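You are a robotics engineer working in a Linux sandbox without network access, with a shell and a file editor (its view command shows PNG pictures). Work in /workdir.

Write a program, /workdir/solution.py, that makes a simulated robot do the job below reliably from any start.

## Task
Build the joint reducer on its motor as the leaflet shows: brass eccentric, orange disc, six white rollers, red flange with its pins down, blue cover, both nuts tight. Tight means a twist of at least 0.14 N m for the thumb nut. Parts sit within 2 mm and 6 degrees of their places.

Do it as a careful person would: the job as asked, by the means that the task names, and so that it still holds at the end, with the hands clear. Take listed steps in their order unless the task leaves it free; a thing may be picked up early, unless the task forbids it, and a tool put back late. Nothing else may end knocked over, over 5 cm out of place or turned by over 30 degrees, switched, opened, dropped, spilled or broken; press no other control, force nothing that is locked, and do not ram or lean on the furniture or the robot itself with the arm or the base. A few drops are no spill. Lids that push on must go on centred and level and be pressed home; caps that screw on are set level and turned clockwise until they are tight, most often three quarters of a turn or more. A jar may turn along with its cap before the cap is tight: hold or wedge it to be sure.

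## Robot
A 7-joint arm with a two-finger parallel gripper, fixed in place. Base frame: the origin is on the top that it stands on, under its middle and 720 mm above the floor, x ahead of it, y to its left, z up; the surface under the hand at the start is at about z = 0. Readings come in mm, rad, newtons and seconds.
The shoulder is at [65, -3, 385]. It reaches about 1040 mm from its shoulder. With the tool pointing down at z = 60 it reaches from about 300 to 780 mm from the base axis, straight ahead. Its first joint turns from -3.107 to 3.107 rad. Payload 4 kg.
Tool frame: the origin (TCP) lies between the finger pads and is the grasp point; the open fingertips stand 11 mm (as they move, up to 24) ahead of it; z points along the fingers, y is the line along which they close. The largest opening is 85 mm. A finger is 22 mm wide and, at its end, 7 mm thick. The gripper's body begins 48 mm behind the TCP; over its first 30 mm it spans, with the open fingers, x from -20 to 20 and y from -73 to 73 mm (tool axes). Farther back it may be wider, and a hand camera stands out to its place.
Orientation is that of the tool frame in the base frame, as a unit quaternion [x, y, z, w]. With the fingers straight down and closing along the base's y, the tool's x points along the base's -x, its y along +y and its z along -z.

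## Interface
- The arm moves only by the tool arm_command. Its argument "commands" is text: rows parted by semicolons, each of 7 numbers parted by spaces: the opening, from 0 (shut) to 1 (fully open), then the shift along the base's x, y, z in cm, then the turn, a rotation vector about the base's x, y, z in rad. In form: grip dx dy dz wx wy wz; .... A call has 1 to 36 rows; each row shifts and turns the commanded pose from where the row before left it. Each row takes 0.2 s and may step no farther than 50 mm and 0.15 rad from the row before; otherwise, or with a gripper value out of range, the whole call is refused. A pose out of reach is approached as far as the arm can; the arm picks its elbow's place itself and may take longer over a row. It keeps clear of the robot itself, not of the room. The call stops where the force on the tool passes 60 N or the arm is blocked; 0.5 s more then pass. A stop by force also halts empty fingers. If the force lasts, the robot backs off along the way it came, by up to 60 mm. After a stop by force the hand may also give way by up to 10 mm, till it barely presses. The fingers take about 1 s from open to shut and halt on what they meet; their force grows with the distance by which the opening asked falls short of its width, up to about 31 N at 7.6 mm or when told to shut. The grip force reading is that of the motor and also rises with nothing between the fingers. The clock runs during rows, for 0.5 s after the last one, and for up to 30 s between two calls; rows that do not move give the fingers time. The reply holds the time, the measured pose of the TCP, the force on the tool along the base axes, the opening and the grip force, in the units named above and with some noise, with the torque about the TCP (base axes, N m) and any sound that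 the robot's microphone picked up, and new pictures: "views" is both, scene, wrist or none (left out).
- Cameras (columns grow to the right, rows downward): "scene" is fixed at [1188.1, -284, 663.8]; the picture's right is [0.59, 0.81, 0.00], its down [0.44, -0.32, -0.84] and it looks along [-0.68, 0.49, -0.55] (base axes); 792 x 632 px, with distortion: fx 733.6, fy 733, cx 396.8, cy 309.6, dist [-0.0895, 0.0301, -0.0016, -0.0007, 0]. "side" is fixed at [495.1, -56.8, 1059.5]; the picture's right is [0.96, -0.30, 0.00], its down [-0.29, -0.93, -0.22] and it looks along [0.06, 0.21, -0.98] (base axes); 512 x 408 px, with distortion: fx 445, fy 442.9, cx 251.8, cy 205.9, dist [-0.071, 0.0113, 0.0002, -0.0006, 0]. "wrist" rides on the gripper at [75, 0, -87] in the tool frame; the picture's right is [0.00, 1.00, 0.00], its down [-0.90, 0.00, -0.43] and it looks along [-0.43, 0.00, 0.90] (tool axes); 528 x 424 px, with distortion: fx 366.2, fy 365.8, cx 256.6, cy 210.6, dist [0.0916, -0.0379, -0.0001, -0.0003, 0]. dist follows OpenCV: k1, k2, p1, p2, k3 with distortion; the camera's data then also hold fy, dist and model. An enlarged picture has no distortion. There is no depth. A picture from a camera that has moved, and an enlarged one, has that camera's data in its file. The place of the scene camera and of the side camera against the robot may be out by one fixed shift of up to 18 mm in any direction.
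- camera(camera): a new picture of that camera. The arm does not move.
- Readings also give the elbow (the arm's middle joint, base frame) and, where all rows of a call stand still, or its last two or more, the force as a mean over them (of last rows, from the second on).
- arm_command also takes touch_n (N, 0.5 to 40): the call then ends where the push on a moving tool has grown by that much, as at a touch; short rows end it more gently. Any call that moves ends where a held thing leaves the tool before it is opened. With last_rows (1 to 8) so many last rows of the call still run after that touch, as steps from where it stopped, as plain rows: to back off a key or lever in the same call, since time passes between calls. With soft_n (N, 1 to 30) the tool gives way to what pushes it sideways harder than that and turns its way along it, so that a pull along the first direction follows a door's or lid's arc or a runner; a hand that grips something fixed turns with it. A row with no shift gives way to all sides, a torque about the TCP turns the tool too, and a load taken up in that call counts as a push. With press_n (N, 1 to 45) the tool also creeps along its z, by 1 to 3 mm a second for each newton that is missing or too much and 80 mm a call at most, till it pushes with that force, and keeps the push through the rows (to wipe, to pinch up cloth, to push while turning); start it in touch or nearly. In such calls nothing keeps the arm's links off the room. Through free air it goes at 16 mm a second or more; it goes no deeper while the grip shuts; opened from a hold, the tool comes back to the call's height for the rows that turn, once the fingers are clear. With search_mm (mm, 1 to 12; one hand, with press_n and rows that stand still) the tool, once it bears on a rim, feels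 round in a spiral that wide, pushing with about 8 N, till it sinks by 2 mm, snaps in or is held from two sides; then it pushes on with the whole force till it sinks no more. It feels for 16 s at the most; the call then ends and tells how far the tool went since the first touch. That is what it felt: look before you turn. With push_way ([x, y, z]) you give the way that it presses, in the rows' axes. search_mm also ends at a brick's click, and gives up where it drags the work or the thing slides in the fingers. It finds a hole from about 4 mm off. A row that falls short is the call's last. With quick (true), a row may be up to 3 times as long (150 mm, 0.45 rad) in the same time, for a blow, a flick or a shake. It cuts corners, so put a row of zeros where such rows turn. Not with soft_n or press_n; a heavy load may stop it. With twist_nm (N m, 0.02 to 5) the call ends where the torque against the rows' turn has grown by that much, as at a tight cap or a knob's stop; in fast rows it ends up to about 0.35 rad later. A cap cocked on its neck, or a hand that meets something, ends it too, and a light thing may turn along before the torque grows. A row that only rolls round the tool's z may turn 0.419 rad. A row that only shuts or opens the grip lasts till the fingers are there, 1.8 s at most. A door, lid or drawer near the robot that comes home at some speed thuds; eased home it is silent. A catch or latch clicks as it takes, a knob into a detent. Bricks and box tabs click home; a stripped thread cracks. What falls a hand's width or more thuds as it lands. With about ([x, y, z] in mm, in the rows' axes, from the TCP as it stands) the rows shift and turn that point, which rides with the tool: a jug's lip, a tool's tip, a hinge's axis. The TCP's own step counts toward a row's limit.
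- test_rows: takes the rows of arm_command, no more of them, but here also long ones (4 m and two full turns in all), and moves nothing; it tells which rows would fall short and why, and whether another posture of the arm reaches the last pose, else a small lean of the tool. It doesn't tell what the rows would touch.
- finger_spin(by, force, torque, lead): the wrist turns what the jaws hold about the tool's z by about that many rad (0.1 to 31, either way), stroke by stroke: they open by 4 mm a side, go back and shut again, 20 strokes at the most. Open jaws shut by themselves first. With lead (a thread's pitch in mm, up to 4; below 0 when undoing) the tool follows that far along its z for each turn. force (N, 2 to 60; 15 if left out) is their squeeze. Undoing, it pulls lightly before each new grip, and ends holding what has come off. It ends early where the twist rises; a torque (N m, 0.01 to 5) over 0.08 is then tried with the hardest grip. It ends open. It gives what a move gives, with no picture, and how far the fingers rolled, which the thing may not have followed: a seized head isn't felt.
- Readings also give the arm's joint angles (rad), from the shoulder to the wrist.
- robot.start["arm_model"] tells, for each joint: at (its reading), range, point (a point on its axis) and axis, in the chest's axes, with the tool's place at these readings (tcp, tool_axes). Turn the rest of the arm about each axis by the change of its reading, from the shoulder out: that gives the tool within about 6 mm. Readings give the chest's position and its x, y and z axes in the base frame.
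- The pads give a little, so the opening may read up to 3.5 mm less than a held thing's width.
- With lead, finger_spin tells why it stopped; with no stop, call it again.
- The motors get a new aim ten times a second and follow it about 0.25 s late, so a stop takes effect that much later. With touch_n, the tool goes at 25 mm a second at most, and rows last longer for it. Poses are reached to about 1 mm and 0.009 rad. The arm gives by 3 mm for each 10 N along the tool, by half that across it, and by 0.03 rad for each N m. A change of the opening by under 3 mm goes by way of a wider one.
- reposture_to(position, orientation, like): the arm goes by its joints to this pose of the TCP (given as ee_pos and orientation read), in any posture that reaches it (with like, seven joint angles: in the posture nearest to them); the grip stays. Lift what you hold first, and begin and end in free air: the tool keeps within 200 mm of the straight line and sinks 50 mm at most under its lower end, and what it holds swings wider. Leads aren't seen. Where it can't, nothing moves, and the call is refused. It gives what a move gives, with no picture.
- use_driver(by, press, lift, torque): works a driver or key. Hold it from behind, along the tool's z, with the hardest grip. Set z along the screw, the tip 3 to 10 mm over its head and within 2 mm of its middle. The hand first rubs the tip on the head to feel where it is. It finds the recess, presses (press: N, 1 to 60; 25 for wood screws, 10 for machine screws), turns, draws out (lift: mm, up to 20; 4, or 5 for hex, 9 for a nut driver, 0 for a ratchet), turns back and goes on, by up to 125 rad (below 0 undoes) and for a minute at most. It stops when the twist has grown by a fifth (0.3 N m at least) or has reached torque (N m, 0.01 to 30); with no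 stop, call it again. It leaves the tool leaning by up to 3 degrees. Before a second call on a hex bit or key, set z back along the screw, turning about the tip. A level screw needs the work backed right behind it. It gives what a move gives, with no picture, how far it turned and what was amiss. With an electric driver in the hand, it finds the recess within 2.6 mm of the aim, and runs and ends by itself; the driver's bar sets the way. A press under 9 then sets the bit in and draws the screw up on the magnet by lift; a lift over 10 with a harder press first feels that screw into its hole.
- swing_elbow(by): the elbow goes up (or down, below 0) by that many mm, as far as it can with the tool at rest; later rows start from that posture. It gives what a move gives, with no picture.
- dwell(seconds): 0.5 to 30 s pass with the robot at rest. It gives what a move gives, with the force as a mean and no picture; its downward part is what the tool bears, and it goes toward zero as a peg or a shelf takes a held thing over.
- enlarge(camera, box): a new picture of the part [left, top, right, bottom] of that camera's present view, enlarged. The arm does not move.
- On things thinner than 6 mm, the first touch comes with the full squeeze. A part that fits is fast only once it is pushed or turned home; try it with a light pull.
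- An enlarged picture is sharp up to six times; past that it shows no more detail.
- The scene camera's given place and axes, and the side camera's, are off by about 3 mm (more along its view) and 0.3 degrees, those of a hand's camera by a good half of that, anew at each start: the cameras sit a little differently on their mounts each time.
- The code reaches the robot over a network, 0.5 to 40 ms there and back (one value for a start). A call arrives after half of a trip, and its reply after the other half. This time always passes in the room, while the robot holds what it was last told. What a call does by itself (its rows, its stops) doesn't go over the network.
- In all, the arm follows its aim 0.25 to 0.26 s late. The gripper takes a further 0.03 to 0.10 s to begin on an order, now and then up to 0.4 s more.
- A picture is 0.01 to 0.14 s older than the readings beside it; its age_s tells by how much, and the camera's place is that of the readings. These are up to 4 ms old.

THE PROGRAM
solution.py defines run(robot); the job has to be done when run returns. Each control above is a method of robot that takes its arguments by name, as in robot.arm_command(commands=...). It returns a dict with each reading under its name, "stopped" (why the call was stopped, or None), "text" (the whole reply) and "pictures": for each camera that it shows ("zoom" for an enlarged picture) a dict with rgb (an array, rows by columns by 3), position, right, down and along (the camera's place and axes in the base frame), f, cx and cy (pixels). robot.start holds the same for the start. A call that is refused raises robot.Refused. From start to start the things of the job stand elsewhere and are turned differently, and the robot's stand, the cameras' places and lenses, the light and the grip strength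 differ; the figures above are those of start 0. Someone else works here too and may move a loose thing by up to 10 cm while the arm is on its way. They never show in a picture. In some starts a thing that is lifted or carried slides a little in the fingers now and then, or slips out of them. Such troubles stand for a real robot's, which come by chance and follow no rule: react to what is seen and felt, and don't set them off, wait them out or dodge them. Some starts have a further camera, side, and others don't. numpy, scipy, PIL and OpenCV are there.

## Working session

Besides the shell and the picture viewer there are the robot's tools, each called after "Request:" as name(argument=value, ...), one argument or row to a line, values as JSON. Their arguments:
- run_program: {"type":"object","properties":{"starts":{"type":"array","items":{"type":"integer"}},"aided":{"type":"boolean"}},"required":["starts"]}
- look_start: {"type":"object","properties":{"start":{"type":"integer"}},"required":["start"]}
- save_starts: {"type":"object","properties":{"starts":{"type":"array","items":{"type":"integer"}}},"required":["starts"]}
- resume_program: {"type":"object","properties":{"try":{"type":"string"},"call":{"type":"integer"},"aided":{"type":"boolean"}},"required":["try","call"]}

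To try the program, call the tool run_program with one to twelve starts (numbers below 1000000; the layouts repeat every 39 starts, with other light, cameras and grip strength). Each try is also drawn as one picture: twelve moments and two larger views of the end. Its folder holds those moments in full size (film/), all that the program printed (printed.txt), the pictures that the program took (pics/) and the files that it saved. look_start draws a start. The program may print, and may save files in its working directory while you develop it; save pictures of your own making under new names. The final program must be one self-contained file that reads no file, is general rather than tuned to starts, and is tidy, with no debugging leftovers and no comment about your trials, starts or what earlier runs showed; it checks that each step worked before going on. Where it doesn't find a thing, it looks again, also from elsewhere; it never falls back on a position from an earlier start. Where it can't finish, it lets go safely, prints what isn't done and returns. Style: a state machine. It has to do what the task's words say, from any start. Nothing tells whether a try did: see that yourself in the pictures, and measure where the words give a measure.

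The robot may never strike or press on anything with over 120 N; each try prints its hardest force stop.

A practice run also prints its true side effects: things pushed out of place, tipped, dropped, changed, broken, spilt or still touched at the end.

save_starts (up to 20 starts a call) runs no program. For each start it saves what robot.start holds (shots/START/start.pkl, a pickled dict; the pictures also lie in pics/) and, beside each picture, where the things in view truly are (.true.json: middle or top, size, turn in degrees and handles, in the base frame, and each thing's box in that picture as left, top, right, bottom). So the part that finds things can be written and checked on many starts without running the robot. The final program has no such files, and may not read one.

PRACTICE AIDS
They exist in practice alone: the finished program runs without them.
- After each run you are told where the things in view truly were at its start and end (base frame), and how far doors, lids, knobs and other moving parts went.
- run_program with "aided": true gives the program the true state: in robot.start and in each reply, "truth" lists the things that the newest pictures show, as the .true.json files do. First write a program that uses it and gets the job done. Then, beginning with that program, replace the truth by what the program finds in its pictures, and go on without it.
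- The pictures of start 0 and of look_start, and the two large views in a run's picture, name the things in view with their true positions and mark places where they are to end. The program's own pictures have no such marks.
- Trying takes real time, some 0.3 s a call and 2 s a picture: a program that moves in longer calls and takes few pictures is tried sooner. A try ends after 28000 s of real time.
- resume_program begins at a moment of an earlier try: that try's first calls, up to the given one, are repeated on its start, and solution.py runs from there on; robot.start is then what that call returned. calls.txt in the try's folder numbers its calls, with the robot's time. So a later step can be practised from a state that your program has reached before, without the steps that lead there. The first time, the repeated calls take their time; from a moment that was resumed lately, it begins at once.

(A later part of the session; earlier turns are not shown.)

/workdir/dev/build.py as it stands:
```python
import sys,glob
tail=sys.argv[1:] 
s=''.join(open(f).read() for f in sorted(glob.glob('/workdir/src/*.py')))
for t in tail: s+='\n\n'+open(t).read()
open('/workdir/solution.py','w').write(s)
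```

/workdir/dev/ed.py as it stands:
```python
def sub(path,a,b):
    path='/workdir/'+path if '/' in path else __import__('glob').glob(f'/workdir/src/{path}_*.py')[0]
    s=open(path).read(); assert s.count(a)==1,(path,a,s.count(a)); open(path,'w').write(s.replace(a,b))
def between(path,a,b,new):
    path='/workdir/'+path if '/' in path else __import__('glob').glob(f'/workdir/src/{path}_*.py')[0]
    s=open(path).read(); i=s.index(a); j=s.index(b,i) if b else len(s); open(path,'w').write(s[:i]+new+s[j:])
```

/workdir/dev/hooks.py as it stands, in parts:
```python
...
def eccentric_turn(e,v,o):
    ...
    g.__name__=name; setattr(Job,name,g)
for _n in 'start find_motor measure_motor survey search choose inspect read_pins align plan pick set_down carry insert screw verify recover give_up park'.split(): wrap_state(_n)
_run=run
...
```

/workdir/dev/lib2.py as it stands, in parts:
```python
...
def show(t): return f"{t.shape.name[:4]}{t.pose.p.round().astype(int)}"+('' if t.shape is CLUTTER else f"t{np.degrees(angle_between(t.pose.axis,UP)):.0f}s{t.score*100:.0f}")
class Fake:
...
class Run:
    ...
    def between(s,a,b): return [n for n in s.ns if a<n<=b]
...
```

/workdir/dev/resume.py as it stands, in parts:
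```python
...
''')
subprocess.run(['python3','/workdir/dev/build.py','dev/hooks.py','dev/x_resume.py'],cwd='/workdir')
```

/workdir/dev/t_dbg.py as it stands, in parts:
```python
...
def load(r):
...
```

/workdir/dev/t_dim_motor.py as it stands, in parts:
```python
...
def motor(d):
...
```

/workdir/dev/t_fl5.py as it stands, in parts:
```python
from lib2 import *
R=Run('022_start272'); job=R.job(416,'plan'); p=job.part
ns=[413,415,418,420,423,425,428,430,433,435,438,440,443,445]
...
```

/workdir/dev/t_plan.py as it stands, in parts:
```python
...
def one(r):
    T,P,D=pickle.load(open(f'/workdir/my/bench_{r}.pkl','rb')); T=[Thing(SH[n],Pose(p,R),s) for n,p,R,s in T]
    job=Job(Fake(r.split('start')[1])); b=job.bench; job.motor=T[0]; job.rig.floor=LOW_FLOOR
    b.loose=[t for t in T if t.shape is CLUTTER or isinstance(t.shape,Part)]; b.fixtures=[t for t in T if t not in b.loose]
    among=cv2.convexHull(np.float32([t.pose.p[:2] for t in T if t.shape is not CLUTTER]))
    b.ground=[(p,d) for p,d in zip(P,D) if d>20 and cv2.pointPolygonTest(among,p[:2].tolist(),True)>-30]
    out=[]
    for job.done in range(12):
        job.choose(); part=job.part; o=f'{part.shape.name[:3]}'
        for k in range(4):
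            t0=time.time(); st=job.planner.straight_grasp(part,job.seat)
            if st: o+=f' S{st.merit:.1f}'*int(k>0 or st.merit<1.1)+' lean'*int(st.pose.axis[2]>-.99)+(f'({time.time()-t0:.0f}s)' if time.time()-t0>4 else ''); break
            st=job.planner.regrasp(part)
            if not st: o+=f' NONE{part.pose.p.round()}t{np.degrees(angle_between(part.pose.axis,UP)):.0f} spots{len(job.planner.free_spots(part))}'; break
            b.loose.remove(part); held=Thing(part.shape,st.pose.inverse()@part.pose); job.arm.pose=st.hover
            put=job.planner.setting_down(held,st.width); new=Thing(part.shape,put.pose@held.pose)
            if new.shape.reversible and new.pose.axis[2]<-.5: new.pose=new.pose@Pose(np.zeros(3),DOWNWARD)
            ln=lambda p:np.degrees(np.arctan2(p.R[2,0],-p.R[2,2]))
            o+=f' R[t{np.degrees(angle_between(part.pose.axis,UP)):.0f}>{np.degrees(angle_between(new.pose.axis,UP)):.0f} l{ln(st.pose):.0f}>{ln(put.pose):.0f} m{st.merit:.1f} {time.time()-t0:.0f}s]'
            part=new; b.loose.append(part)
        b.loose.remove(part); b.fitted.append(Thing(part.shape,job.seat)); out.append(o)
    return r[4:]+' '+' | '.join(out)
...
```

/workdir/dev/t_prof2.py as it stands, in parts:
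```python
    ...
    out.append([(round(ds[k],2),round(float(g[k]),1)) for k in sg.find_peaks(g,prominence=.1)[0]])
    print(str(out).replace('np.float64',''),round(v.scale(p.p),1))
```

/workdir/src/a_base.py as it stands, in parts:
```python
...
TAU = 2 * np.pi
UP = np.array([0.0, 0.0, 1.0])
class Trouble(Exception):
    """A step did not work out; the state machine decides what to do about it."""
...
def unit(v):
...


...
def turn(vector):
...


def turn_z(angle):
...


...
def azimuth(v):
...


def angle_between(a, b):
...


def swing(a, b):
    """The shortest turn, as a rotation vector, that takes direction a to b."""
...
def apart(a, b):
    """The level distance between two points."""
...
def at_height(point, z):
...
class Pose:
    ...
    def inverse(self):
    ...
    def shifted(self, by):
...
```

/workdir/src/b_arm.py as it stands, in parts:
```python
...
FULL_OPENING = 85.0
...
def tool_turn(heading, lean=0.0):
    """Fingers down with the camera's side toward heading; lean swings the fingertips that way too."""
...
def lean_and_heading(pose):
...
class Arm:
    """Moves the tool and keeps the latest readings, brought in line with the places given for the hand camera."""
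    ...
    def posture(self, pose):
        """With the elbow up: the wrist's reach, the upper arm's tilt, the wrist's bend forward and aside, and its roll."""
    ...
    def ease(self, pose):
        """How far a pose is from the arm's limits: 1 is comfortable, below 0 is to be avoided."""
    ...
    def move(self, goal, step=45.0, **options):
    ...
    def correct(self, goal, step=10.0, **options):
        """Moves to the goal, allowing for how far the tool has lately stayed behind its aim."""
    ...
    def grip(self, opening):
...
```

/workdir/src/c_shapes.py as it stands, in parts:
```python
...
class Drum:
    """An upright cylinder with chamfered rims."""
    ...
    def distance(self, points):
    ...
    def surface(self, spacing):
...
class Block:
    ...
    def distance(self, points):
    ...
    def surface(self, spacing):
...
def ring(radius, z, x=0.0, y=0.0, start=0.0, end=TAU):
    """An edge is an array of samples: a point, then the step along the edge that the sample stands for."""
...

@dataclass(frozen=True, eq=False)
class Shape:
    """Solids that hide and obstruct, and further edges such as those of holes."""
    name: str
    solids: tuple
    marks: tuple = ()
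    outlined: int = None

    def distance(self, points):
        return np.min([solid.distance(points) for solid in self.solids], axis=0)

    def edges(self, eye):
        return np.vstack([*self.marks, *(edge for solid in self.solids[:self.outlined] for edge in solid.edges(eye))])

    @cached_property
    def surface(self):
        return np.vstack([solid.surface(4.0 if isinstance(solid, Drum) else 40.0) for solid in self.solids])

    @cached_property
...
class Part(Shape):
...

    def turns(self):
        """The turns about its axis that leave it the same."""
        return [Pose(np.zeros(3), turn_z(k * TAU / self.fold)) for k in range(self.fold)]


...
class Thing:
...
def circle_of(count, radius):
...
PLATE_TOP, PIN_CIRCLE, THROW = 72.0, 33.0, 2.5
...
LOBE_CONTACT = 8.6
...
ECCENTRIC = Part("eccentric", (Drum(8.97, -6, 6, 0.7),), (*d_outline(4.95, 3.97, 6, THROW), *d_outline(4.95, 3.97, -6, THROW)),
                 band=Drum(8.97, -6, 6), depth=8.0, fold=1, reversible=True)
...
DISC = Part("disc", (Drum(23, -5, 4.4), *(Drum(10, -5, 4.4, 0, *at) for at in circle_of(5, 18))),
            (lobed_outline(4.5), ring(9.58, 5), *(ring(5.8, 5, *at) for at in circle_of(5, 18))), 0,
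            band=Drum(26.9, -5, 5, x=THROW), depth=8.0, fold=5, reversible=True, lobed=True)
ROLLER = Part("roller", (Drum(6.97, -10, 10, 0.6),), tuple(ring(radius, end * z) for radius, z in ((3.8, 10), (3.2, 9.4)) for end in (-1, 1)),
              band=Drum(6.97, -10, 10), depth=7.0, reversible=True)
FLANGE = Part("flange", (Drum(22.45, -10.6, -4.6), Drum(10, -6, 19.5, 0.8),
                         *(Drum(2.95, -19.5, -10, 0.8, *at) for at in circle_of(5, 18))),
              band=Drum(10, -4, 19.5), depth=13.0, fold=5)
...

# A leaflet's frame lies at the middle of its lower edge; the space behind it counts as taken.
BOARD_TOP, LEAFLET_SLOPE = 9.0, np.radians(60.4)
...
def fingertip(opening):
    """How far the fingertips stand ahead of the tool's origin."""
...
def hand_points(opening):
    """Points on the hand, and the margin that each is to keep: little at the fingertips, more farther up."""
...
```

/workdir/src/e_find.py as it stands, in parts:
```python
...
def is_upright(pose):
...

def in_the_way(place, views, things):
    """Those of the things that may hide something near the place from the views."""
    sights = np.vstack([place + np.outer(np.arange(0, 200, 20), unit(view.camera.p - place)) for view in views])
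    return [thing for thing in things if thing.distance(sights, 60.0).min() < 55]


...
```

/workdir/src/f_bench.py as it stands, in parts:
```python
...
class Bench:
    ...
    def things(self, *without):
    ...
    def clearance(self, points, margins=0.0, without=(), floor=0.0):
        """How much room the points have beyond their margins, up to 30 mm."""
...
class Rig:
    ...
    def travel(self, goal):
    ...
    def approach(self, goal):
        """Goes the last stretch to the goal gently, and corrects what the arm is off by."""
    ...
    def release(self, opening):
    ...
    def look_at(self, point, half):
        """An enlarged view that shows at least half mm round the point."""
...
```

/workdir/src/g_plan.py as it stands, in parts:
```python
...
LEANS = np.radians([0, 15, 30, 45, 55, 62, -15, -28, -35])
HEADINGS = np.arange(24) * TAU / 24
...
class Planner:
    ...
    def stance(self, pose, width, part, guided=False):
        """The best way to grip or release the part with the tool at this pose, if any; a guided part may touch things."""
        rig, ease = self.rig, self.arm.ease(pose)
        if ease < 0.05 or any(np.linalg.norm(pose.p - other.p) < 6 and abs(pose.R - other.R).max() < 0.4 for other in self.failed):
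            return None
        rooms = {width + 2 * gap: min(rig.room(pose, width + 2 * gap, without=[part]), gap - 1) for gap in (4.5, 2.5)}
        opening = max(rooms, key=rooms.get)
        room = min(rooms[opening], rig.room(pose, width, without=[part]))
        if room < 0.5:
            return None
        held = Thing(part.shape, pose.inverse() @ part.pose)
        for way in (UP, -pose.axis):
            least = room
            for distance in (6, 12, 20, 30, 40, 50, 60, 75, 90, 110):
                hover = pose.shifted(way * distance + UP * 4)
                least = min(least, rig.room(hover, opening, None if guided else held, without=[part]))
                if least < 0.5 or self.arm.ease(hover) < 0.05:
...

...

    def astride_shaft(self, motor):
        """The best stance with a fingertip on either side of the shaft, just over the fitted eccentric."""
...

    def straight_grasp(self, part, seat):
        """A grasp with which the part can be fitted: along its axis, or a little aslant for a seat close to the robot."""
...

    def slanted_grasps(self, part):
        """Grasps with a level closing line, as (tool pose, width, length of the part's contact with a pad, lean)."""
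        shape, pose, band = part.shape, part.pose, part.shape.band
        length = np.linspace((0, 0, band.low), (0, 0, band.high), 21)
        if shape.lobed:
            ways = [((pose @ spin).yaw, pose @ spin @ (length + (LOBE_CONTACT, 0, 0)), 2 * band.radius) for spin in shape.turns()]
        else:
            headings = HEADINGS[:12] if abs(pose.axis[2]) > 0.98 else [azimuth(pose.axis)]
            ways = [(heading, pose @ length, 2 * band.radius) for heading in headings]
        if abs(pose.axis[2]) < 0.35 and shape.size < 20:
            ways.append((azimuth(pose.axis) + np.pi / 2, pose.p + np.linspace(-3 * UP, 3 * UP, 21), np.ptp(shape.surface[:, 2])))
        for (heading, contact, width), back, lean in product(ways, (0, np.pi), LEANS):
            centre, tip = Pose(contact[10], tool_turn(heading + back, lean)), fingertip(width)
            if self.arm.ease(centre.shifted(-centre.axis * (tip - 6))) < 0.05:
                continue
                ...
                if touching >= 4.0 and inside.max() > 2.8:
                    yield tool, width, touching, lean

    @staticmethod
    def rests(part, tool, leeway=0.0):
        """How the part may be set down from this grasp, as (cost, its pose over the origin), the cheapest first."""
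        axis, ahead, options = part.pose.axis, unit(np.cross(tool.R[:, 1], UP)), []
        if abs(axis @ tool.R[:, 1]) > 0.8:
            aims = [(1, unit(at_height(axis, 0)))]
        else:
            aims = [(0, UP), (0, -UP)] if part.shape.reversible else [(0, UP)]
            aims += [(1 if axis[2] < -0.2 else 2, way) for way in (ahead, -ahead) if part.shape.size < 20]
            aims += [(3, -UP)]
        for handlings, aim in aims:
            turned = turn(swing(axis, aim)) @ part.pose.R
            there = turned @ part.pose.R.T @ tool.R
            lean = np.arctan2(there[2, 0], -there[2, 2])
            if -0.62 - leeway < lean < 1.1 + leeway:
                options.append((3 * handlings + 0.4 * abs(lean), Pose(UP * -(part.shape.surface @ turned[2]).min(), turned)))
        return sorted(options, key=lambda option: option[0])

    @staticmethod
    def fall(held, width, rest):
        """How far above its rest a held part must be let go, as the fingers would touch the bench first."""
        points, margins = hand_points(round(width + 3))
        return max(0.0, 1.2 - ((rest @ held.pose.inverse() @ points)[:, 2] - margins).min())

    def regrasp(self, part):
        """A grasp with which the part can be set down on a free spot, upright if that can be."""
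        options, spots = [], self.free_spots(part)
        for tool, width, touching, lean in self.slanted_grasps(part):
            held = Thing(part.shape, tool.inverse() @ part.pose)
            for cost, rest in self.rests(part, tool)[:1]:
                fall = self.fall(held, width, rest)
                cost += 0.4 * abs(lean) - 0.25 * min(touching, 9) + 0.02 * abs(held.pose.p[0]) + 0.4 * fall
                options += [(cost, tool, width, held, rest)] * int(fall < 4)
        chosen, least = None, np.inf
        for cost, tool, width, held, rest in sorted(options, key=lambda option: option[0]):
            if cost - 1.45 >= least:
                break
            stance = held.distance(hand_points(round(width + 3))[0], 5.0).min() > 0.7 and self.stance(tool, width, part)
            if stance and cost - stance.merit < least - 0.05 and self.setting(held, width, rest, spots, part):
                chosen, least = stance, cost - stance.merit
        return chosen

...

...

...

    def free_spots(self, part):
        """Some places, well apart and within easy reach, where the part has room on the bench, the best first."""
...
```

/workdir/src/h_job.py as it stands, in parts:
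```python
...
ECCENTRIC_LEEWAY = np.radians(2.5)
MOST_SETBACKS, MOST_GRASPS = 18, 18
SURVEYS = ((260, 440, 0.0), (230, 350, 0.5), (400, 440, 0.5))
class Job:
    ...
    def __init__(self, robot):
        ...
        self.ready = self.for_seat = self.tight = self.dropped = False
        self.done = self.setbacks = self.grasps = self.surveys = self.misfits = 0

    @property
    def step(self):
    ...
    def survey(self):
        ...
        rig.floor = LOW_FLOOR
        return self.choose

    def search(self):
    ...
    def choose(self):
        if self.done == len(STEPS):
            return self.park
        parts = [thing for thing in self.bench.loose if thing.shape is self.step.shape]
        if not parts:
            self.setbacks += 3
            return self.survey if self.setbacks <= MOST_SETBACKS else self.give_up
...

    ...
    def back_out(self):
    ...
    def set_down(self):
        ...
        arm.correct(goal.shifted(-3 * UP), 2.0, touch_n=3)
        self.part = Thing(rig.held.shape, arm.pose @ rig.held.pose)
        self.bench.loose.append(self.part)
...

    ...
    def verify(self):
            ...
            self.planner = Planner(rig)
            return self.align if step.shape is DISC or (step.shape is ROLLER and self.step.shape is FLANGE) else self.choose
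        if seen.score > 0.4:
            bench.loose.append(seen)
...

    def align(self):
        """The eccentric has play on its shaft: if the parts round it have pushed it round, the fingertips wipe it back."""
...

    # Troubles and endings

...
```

```bash
cd /workdir/dev && cp -r ../src ../my/src_bak_023 && python3 - <<'E'
from ed import *
between('c','@dataclass(frozen=True, eq=False)\nclass Part','    def turns(self)','''@dataclass(frozen=True, eq=False)
class Part(Shape):
    """A shape to be fitted: the fingers take its band and reach depth below the band's top, or else take it by its rim.

    Releases tell, for the tilts in degrees at which it may be let go, how much more handling it then needs to stand upright.
    """
    band: Drum = None
    depth: float = 0.0
    releases: tuple = ((0, 0), (90, 1), (180, 0))
    rim: Drum = None
    fold: int = 24
    reversible: bool = False
    lobed: bool = False

    def handlings(self, pose):
        return min(self.releases, key=lambda release: abs(release[0] - np.degrees(angle_between(pose.axis, UP))))[1]

''')
sub('c',"band=Drum(26.9, -5, 5, x=THROW), depth=8.0, fold=5,","band=Drum(26.9, -5, 5, x=THROW), depth=8.0, releases=((0, 0), (180, 0)), fold=5,")
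between('c','FLANGE = Part(','# A leaflet','''FLANGE = Part("flange", (Drum(22.4, -10.5, -3.4, 0.5), Drum(10.9, -6, 19.5, 1.1),
                         *(Drum(2.47, -19.5, -9, 1.0, *at) for at in circle_of(5, 18))), (ring(4.4, -10.5),),
              band=Drum(10.9, -3, 18.5), depth=12.0, rim=Drum(22.4, -10.5, -3.4), fold=5,
              releases=((0, 0), (12, 0.15), (24, 0.3), (61, 1.1), (104, 1.1), (116, 1), (130, 1.1), (180, 2)))
FLANGE_PINS = Shape("pins", FLANGE.solids[::-1], outlined=5)
COVER = Part("cover", (Drum(40.85, -9, -3.3), Drum(16.85, -4, 9, 0.5)),
             (ring(11.5, 9), *(ring(3.9, z, *at) for at in circle_of(6, 33.2) for z in (-9, -3.3)), ring(11.5, -9)),
             band=Drum(16.85, -3, 9), depth=9.5, rim=Drum(40.85, -9, -3.3), fold=6,
             releases=((0, 0), (35, 0.2), (73, 0.4), (180, 2)))
NUT = Part("nut", (Drum(12.1, 3.1, 13), Drum(6.95, -13, 4, 0.5)), (ring(3.6, -13),),
           band=Drum(12.3, 3.1, 13), depth=8.0, releases=((0, 0), (90, 1), (180, 2)))

''')
sub('g','''        rooms = {width + 2 * gap: min(rig.room(pose, width + 2 * gap, without=[part]), gap - 1) for gap in (4.5, 2.5)}
''','''        gaps = np.minimum((4.5, 2.5), (FULL_OPENING - width) / 2)
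        rooms = {width + 2 * gap: min(rig.room(pose, width + 2 * gap, without=[part]), gap - 1) for gap in gaps}
''')
between('g','    def astride_shaft','    def straight_grasp','''    def trimming(self, eccentric):
        """The best stance round the top of the fitted eccentric, between the rollers and with the camera on its flat's side."""
        width = 2 * ECCENTRIC.band.radius
        grasps = (Pose(UP * (ECCENTRIC.band.high + 1), tool_turn(k * TAU / 6)) @ Pose(-UP * fingertip(width)) for k in (0, 1, -1))
        stances = (self.stance(eccentric.pose @ grasp, width, eccentric, True) for grasp in grasps)
        return max(filter(None, stances), key=lambda stance: stance.merit, default=None)

''')
between('g','    def slanted_grasps','        if abs(pose.axis[2]) < 0.35','''    def slanted_grasps(self, part):
        """Grasps with a level closing line, as (tool pose, width, length of the part's contact with a pad, lean)."""
        shape, pose, ways = part.shape, part.pose, []
        for band in filter(None, (shape.band, shape.rim)):
            length = np.linspace((0, 0, band.low), (0, 0, band.high), 21)
            if shape.lobed:
                ways += [((pose @ spin).yaw, pose @ spin @ (length + (LOBE_CONTACT, 0, 0)), 2 * band.radius) for spin in shape.turns()]
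            else:
                headings = HEADINGS[:12] if abs(pose.axis[2]) > 0.98 else [azimuth(pose.axis)]
                ways += [(heading, pose @ length, 2 * band.radius) for heading in headings]
''')
between('g','    @staticmethod\n    def rests','    def free_spots','''    @staticmethod
    def rests(held, tool, width, leeway=0.0):
        """How a held part may be let go, as (cost, its pose over the origin, how far it then falls), the cheapest first."""
        shape, pose, options = held.shape, tool @ held.pose, []
        ahead, needs = unit(np.cross(tool.R[:, 1], UP)), shape.handlings(pose)
        if abs(pose.axis @ tool.R[:, 1]) > 0.8:
            aims = [(1, unit(at_height(pose.axis, 0)))]
        else:
            aims = [(handlings + (1 <= int(needs) <= handlings), np.cos(tilt) * UP + np.sin(tilt) * ahead)
                    for degrees, handlings in shape.releases for tilt in np.radians(list({degrees, -degrees % 360}))]
        points, margins = hand_points(round(width + 3))
        for handlings, aim in aims:
            turned = turn(swing(pose.axis, aim)) @ pose.R
            rest = Pose(UP * -(shape.surface @ turned[2]).min(), turned)
            there = rest @ held.pose.inverse()
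            lean = np.arctan2(there.R[2, 0], -there.R[2, 2])
            if -0.62 - leeway < lean < (1.3 if shape is COVER else 1.1) + leeway:
                fall = max(0.0, 1.2 - (points @ there.R[2] + there.p[2] - margins).min())
                options.append((3 * handlings + 0.4 * abs(lean) + 0.4 * fall, rest.shifted(fall * UP), fall))
        return sorted(options, key=lambda option: option[0])

    def regrasp(self, part):
        """A grasp with which the part can be set down on a free spot, upright if that can be."""
        options, spots = [], self.free_spots(part)
        for tool, width, touching, lean in self.slanted_grasps(part):
            held = Thing(part.shape, tool.inverse() @ part.pose)
            own = 0.4 * abs(lean) - 0.25 * min(touching, 9) + 0.02 * abs(held.pose.p[0])
            options += [(own + cost, tool, width, held, rest) for cost, rest, fall in self.rests(held, tool, width)[:2] if fall < 4]
        chosen, least = None, np.inf
        for cost, tool, width, held, rest in sorted(options, key=lambda option: option[0]):
            if cost - 1.45 >= least:
                break
            stance = held.distance(hand_points(round(width + 3))[0], 5.0).min() > 0.7 and self.stance(tool, width, part)
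            if stance and cost - stance.merit < least - 0.05 and self.setting(held, width, rest, spots, part):
                chosen, least = stance, cost - stance.merit
        return chosen

    def setting(self, held, width, rest, spots, part=None):
        """The stance with which a held part is let go like this on the first spot that suits."""
        for spot in spots:
            places = [Pose(spot, turn_z(heading)) @ rest for heading in HEADINGS]
            eases = [self.arm.ease(place @ held.pose.inverse()) for place in places]
            for k in np.argsort(eases)[::-1]:
                tool, there = places[k] @ held.pose.inverse(), Thing(held.shape, places[k])
                if eases[k] > 0.35 and self.onward(there, part) and self.rig.room(tool, width + 9, without=[part], floor=-50) > 6:
                    stance = self.stance(tool, width, there, True)
                    if stance:
                        return stance
        return None

    def onward(self, there, part):
        """Whether a part let go like this comes to stand upright, or can be taken at a slant that turns it further."""
        axis = there.pose.axis
        if there.shape.handlings(there.pose) < 1:
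            return True
        headings = HEADINGS[::2] if is_upright(there.pose) else [azimuth(axis), azimuth(-axis)][:1 + there.shape.reversible]
        turns = [tool_turn(heading + back, lean) for heading in headings for back, lean in ((0, -0.6), (np.pi, 1.05))]
        tools = [Pose(there.pose.p + 6 * UP - 20 * turned[:, 2], turned) for turned in turns]
        return any(self.arm.ease(tool) > 0.4 and self.rig.room(tool, 35, without=[part], floor=-50) > 6 for tool in tools)

    def setting_down(self, held, width):
        """The best stance to set down what is held."""
        spots = self.free_spots(Thing(held.shape, self.arm.pose @ held.pose))
        stances = (self.setting(held, width, rest, spots) for _, rest, _ in self.rests(held, self.arm.pose, width, 0.15))
        return next(filter(None, stances), None)

''')
sub('e','''def in_the_way(''','''def toppled(part):
    """Where a part that is let go aslant comes to stand as it tips about its lowest point, if it does."""
    if part.shape.handlings(part.pose) >= 1 or is_upright(part.pose):
        return part
    foot = min(part.pose @ part.shape.surface, key=lambda point: point[2])
    return replace(part, pose=Pose(foot, turn(swing(part.pose.axis, UP * np.sign(part.pose.axis[2])))) @ part.pose.shifted(-foot))


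def in_the_way(''')
sub('h','self.part = Thing(rig.held.shape, arm.pose @ rig.held.pose)','self.part = toppled(Thing(rig.held.shape, arm.pose @ rig.held.pose))')
sub('h','''            return self.align if step.shape is DISC or (step.shape is ROLLER and self.step.shape is FLANGE) else self.choose
''','''            return self.choose
''')
sub('h','''            return self.park
        parts =''','''            return self.park
        if self.step.shape is FLANGE and abs(self.twist) > ECCENTRIC_LEEWAY and self.trims <= MOST_TRIMS:
            return self.check_eccentric
        parts =''')
between('h','    def align(self)','    # Troubles','''    def check_eccentric(self):
        """The eccentric has play on its shaft, so the disc and the rollers may have pushed it round."""
        rig, eccentric = self.rig, self.bench.fitted[0]
        self.trims += 1
        self.stance = self.planner.trimming(eccentric)
        if not self.stance:
            raise Trouble("the fingers cannot get at the eccentric")
        self.arm.grip(self.stance.opening)
        rig.travel(self.stance.hover)
        twist = eccentric_turn(eccentric, rig.look_at(eccentric.pose.p, 24), self.bench.things(eccentric))
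        if twist is None:
            self.planner.failed.append(self.stance.pose)
            return self.choose
        self.twist = twist
        return self.trim if abs(twist) > ECCENTRIC_LEEWAY and self.trims <= MOST_TRIMS else self.choose

    def trim(self):
        """With the fingertips on the disc, takes the eccentric lightly by its top and turns it back."""
        arm, stance = self.arm, self.stance
        self.retreat = stance.hover.p
        self.rig.approach(stance.pose)
        arm.correct(stance.pose.shifted(-6 * UP), 1.0, touch_n=2)
        if abs(arm.grip(stance.width - 3) - stance.width) < 1.6:
            shaft = Pose(self.motor.pose.p)
            arm.move(shaft.turned(-self.twist * UP) @ shaft.inverse() @ arm.aim)
        arm.grip(stance.opening)
        self.back_out()
        return self.check_eccentric

''')
sub('h','MOST_SETBACKS, MOST_GRASPS = 18, 18','MOST_SETBACKS, MOST_GRASPS, MOST_TRIMS = 18, 18, 5')
sub('h','self.surveys = self.misfits = 0\n','self.surveys = self.misfits = self.trims = 0\n        self.twist = np.inf\n')
sub('dev/hooks.py','read_pins align plan','read_pins check_eccentric trim plan')
E
cat t_plan.py; cat > t_pl2.py <<'E'
from lib2 import *
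def rep(job,p,tag):
    t0=time.time(); pl=job.planner; st=pl.regrasp(p)
    if not st: print(tag,'NONE',round(time.time()-t0)); return None
    held=Thing(p.shape,st.pose.inverse()@p.pose); job.arm.pose=st.hover; job.bench.loose.remove(p); sd=pl.setting_down(held,st.width)
    L=lambda q:round(np.degrees(np.arctan2(q.R[2,0],-q.R[2,2])))
    if not sd: print(tag,'no setting'); return None
    q=sd.pose@held.pose; print(tag,f'w{st.width:.0f} o{st.opening:.0f} lean{L(st.pose)} m{st.merit:.2f} h{held.pose.p.round(0)} -> lean{L(sd.pose)} m{sd.merit:.2f} tilt{np.degrees(angle_between(q.axis,UP)):.0f}',q.p.round(0),f'{time.time()-t0:.0f}s')
    n=toppled(Thing(p.shape,q)); t=np.degrees(angle_between(n.pose.axis,UP))
    if p.shape is FLANGE and 100<t<135:
        Rr=turn(unit(np.cross(UP,q.axis))*np.radians(116-t))@q.R; n=Thing(FLANGE,Pose(at_height(q.p,-(FLANGE.surface@Rr[2]).min()),Rr))
    job.bench.loose.append(n); return n
R=Run('022_start272')
job=R.job(416,'plan'); p=job.part
def chain(job,p,tag):
    for k in range(4):
        p=rep(job,p,f'{tag}.{k}')
        if p is None or (p.pose.axis[2]>.99): break
chain(job,p,'272')
rng=np.random.default_rng(0)
for shape,tilt in ((FLANGE,116),(FLANGE,116),(FLANGE,61),(FLANGE,180),(FLANGE,180),(COVER,180),(COVER,180)):
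    job=R.job(416,'plan'); job.bench.loose=[t for t in job.bench.loose if t.shape is not shape]
    while True:
        g,room=job.bench.ground[rng.integers(len(job.bench.ground))]
        if job.bench.clearance(g[None]+35*UP,floor=-50)>=30 and job.bench.clearance(g[None]+5*UP,floor=-50)>=30 and room>50: break
    Rr=turn_z(rng.uniform(0,TAU))@turn([0,np.radians(tilt),0])@turn_z(np.pi); p=Thing(shape,Pose(at_height(g,-(shape.surface@Rr[2]).min()),Rr)); job.bench.loose.append(p)
    chain(job,p,f'{shape.name}{tilt}@{g[:2].round()}')
E
export OMP_NUM_THREADS=1 OPENBLAS_NUM_THREADS=1; timeout 560 python3 t_pl2.py
```

```text
from lib import *
SH={s.name:s for s in (MOTOR,PEDESTAL,LEAFLET,PEG_BOARD,DISC_HOLDER,CLUTTER,ECCENTRIC,DISC,ROLLER,FLANGE,COVER,NUT)}
class Fake:
    def __init__(s,n): s.start=pickle.load(open(f'/workdir/shots/{n}/start.pkl','rb'))
def one(r):
    T,P,D=pickle.load(open(f'/workdir/my/bench_{r}.pkl','rb')); T=[Thing(SH[n],Pose(p,R),s) for n,p,R,s in T]
    job=Job(Fake(r.split('start')[1])); b=job.bench; job.motor=T[0]; job.rig.floor=LOW_FLOOR
    b.loose=[t for t in T if t.shape is CLUTTER or isinstance(t.shape,Part)]; b.fixtures=[t for t in T if t not in b.loose]
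    among=cv2.convexHull(np.float32([t.pose.p[:2] for t in T if t.shape is not CLUTTER]))
    b.ground=[(p,d) for p,d in zip(P,D) if d>20 and cv2.pointPolygonTest(among,p[:2].tolist(),True)>-30]
    out=[]
    for job.done in range(12):
        job.choose(); part=job.part; o=f'{part.shape.name[:3]}'
        for k in range(4):
            t0=time.time(); st=job.planner.straight_grasp(part,job.seat)
            if st: o+=f' S{st.merit:.1f}'*int(k>0 or st.merit<1.1)+' lean'*int(st.pose.axis[2]>-.99)+(f'({time.time()-t0:.0f}s)' if time.time()-t0>4 else ''); break
            st=job.planner.regrasp(part)
            if not st: o+=f' NONE{part.pose.p.round()}t{np.degrees(angle_between(part.pose.axis,UP)):.0f} spots{len(job.planner.free_spots(part))}'; break
            b.loose.remove(part); held=Thing(part.shape,st.pose.inverse()@part.pose); job.arm.pose=st.hover
            put=job.planner.setting_down(held,st.width); new=Thing(part.shape,put.pose@held.pose)
            if new.shape.reversible and new.pose.axis[2]<-.5: new.pose=new.pose@Pose(np.zeros(3),DOWNWARD)
            ln=lambda p:np.degrees(np.arctan2(p.R[2,0],-p.R[2,2]))
            o+=f' R[t{np.degrees(angle_between(part.pose.axis,UP)):.0f}>{np.degrees(angle_between(new.pose.axis,UP)):.0f} l{ln(st.pose):.0f}>{ln(put.pose):.0f} m{st.merit:.1f} {time.time()-t0:.0f}s]'
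            part=new; b.loose.append(part)
        b.loose.remove(part); b.fitted.append(Thing(part.shape,job.seat)); out.append(o)
    return r[4:]+' '+' | '.join(out)
if __name__=='__main__':
    from multiprocessing import Pool
    with Pool(2) as p:
        for x in p.imap(one,sys.argv[1:] or [r for r in RUNS if '32' not in r]): print(x,flush=True)
272.0 NONE 4
flange116@[664. -16.].0 w22 o31 lean-35 m1.75 h[-11.   0.  20.] -> lean69 m1.41 tilt12 [584. -16.  23.] 5s
flange116@[464. -88.].0 w22 o31 lean-35 m1.75 h[-11.   0.  22.] -> lean69 m1.46 tilt12 [568. -72.  23.] 1s
flange61@[272.  24.].0 w22 o31 lean-35 m1.75 h[-0. -0. 26.] -> lean26 m1.75 tilt0 [576.  64.  20.] 1s
flange180@[792. 120.].0 w45 o54 lean-28 m1.75 h[ 0. -0. 14.] -> lean36 m1.58 tilt116 [624.  56.  19.] 18s
flange180@[792. 120.].1 w22 o31 lean-35 m1.75 h[-11.  -0.  22.] -> lean69 m1.52 tilt12 [584.   8.  23.] 5s
flange180@[608.  56.].0 w45 o54 lean-28 m1.75 h[ 0.  0. 14.] -> lean36 m1.49 tilt116 [584.   8.  19.] 36s
flange180@[608.  56.].1 w22 o31 lean-35 m1.75 h[-11.   0.  22.] -> lean69 m1.52 tilt12 [584.   8.  23.] 5s
cover180@[440. -96.].0 w82 o85 lean-35 m0.89 h[ 1.  0. 11.] -> lean72 m0.57 tilt73 [576.  32.  42.] 19s
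cover180@[264.  16.].0 w82 o85 lean-35 m0.89 h[ 1. -0. 11.] -> lean72 m0.55 tilt73 [576.  40.  42.] 12s
```

```bash
cd /workdir/dev && export OMP_NUM_THREADS=1 OPENBLAS_NUM_THREADS=1; cat > t_pl3.py <<'E'
from lib2 import *
R=Run('022_start272'); job=R.job(416,'plan'); p=job.part; pl=job.planner; rig=job.rig
print(show(p),np.degrees(azimuth(p.pose.axis)),[(show(t),round(np.degrees(t.pose.yaw))) for t in job.bench.things(p) if apart(t.pose.p,p.pose.p)<300])
from collections import defaultdict
D=defaultdict(list)
for tool,width,touching,lean in pl.slanted_grasps(p):
    held=Thing(p.shape,tool.inverse()@p.pose); pts,mg=hand_points(round(width+5))
    own=held.distance(hand_points(round(width+3))[0],5.).min()
    r={t.shape.name+str(int(t.pose.p[0])):(t.distance(tool@pts,40.)-mg).min() for t in job.bench.things(p)}; r['floor']=((tool@pts)[:,2]-mg).min()
    k=min(r,key=r.get); rs=pl.rests(held,tool,width)
    D[round(width),round(np.degrees(lean)),round(np.degrees(lean_and_heading(tool)[1]))].append((round(min(r[k],own),1),k if r[k]<own else 'own',round(job.arm.ease(tool),1),[(round(np.degrees(angle_between(q.axis,UP))),round(f)) for c,q,f in rs[:2]],bool(r[k]>.5 and own>.7 and pl.stance(tool,width,p))))
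for k,v in D.items(): print(k,str(max(v)).replace('np.float64',''))
E
python3 t_pl3.py
```

```text
flan[314 378  18]t116s47 44.70810823098349 [('leaf[552 386   0]t0s79', 1), ('leaf[ 45 434   0]t0s82', 0), ('peg [390 194   0]t0s78', -165), ('nut[462 309  12]t0s74', 1), ('roll[180 253  11]t71s62', -87), ('clut[246 191   0]', 0), ('clut[189 175   0]', 0), ('roll[543 205  82]t0s100', 180), ('roll[560 234  82]t0s100', 180)]
(22, 0, 45) ((-14.8), 'leaflet551', (0.7), [(116, 0), (104, 0)], False)
(22, -15, 45) ((-43.2), 'leaflet551', 1.0, [(116, 0), (104, 0)], False)
(22, -28, 45) ((-63.7), 'leaflet551', 1.0, [(116, 0), (104, 0)], False)
(22, -35, 45) ((-73.3), 'leaflet551', 1.0, [(24, 0), (116, 0)], False)
(45, 0, 45) ((-6.6), 'leaflet551', (0.6), [(116, 0), (104, 0)], False)
(45, -15, 45) ((-33.0), 'leaflet551', 1.0, [(116, 0), (104, 0)], False)
(45, -28, 45) ((-52.7), 'leaflet551', 1.0, [(116, 0), (104, 0)], False)
(45, -35, 45) ((-62.7), 'leaflet551', 1.0, [(24, 6), (116, 0)], False)
```

```bash
cd /workdir/dev && export OMP_NUM_THREADS=1 OPENBLAS_NUM_THREADS=1; python3 - <<'E'
from lib2 import *
s=Fake(0).start; print(s['arm_model']['range'])
arm=Arm(Fake(0)); X=[]
for f in glob.glob('/workdir/runs/02[02]_*/trace.pkl'):
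    R=Run(f.split('/')[-2]); arm.shoulder=R.shoulder
    for n,p,o,j,w,c,t in pickle.load(open(f,'rb')):
        P=Pose(np.array(p),Rotation.from_quat(o).as_matrix()); a=arm.posture(P); X.append((a[4],j[6],a[2],a[3],j[2],j[4],j[5]))
X=np.array(X); m=abs(X[:,0])>2.0; print(m.sum(),len(X)); 
for sg in (1,-1):
    Y=X[m&(X[:,0]*sg>0)]; print(np.percentile(Y[:,1]-Y[:,0],[0,5,50,95,100]),np.percentile(Y[:,1]+Y[:,0],[0,5,50,95,100]),np.abs(Y[:,:2]).max(0))
E
```

```text
[[-3.05433, 3.05433], [-2.19911, 2.19911], [-3.05433, 3.05433], [0.03491, 2.53073], [-3.05433, 3.05433], [-2.04204, 2.04204], [-3.05433, 3.05433]]
1195 6385
[-5.98 -5.77 -0.42 -0.06  0.01] [-0.54 -0.13  4.14  4.86  5.83] [3.14 3.06]
[-0.01  0.17  0.54  1.09  1.75] [-5.96 -4.62 -3.93 -3.38 -3.17] [3.12 2.83]
```

```bash
cd /workdir/dev && export OMP_NUM_THREADS=1 OPENBLAS_NUM_THREADS=1; python3 - <<'E'
from ed import *
sub('g','''        """Grasps with a level closing line, as (tool pose, width, length of the part's contact with a pad, lean)."""''','''        """Grasps at any lean, as (tool pose, width, length of the part's contact with a pad, lean)."""''')
sub('g','''        for (heading, contact, width), back, lean in product(ways, (0, np.pi), LEANS):
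            centre, tip = Pose(contact[10], tool_turn(heading + back, lean)), fingertip(width)
''','''        banks = (0, -0.4, 0.4) if shape.rim and not is_upright(pose) else (0,)
        for (heading, contact, width), back, lean, bank in product(ways, (0, np.pi), LEANS, banks):
            centre, tip = Pose(contact[10], tool_turn(heading + back, lean)).turned(bank * pose.axis), fingertip(width)
''')
sub('g','yield tool, width, touching, lean','yield tool, width, touching, abs(lean) + 2 * abs(bank)')
sub('g','own = 0.4 * abs(lean) - 0.25','own = 0.4 * lean - 0.25')
E
sed -i 's/^for shape,tilt in .*/for shape,tilt in ((FLANGE,116),):/' t_pl2.py; timeout 560 python3 t_pl2.py
```

```text
272.0 w45 o54 lean2 m1.73 h[-0.  0. 19.] -> lean1 m1.75 tilt116 [272. 352.  19.] 6s
272.1 w22 o31 lean-35 m1.75 h[-11.   0.  22.] -> lean69 m1.43 tilt12 [576. -24.  23.] 8s
flange116@[664. -16.].0 w22 o31 lean-35 m1.75 h[-11.   0.  20.] -> lean69 m1.41 tilt12 [584. -16.  23.] 8s
```

```bash
cd /workdir
cat > dev/x_mistrim.py <<'E'
_honest=eccentric_turn
def eccentric_turn(e,v,o):
    y=_honest(e,v,o)
    if y is not None and not G.get('mis'):
        G['mis']=1; return y+np.radians(11)*(1 if int(abs(e.pose.p[0]))%2 else -1)
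    return y
E
python3 dev/build.py dev/hooks.py dev/x_mistrim.py && python3 -c "import ast;ast.parse(open('solution.py').read())"
```

```text
(no output)
```

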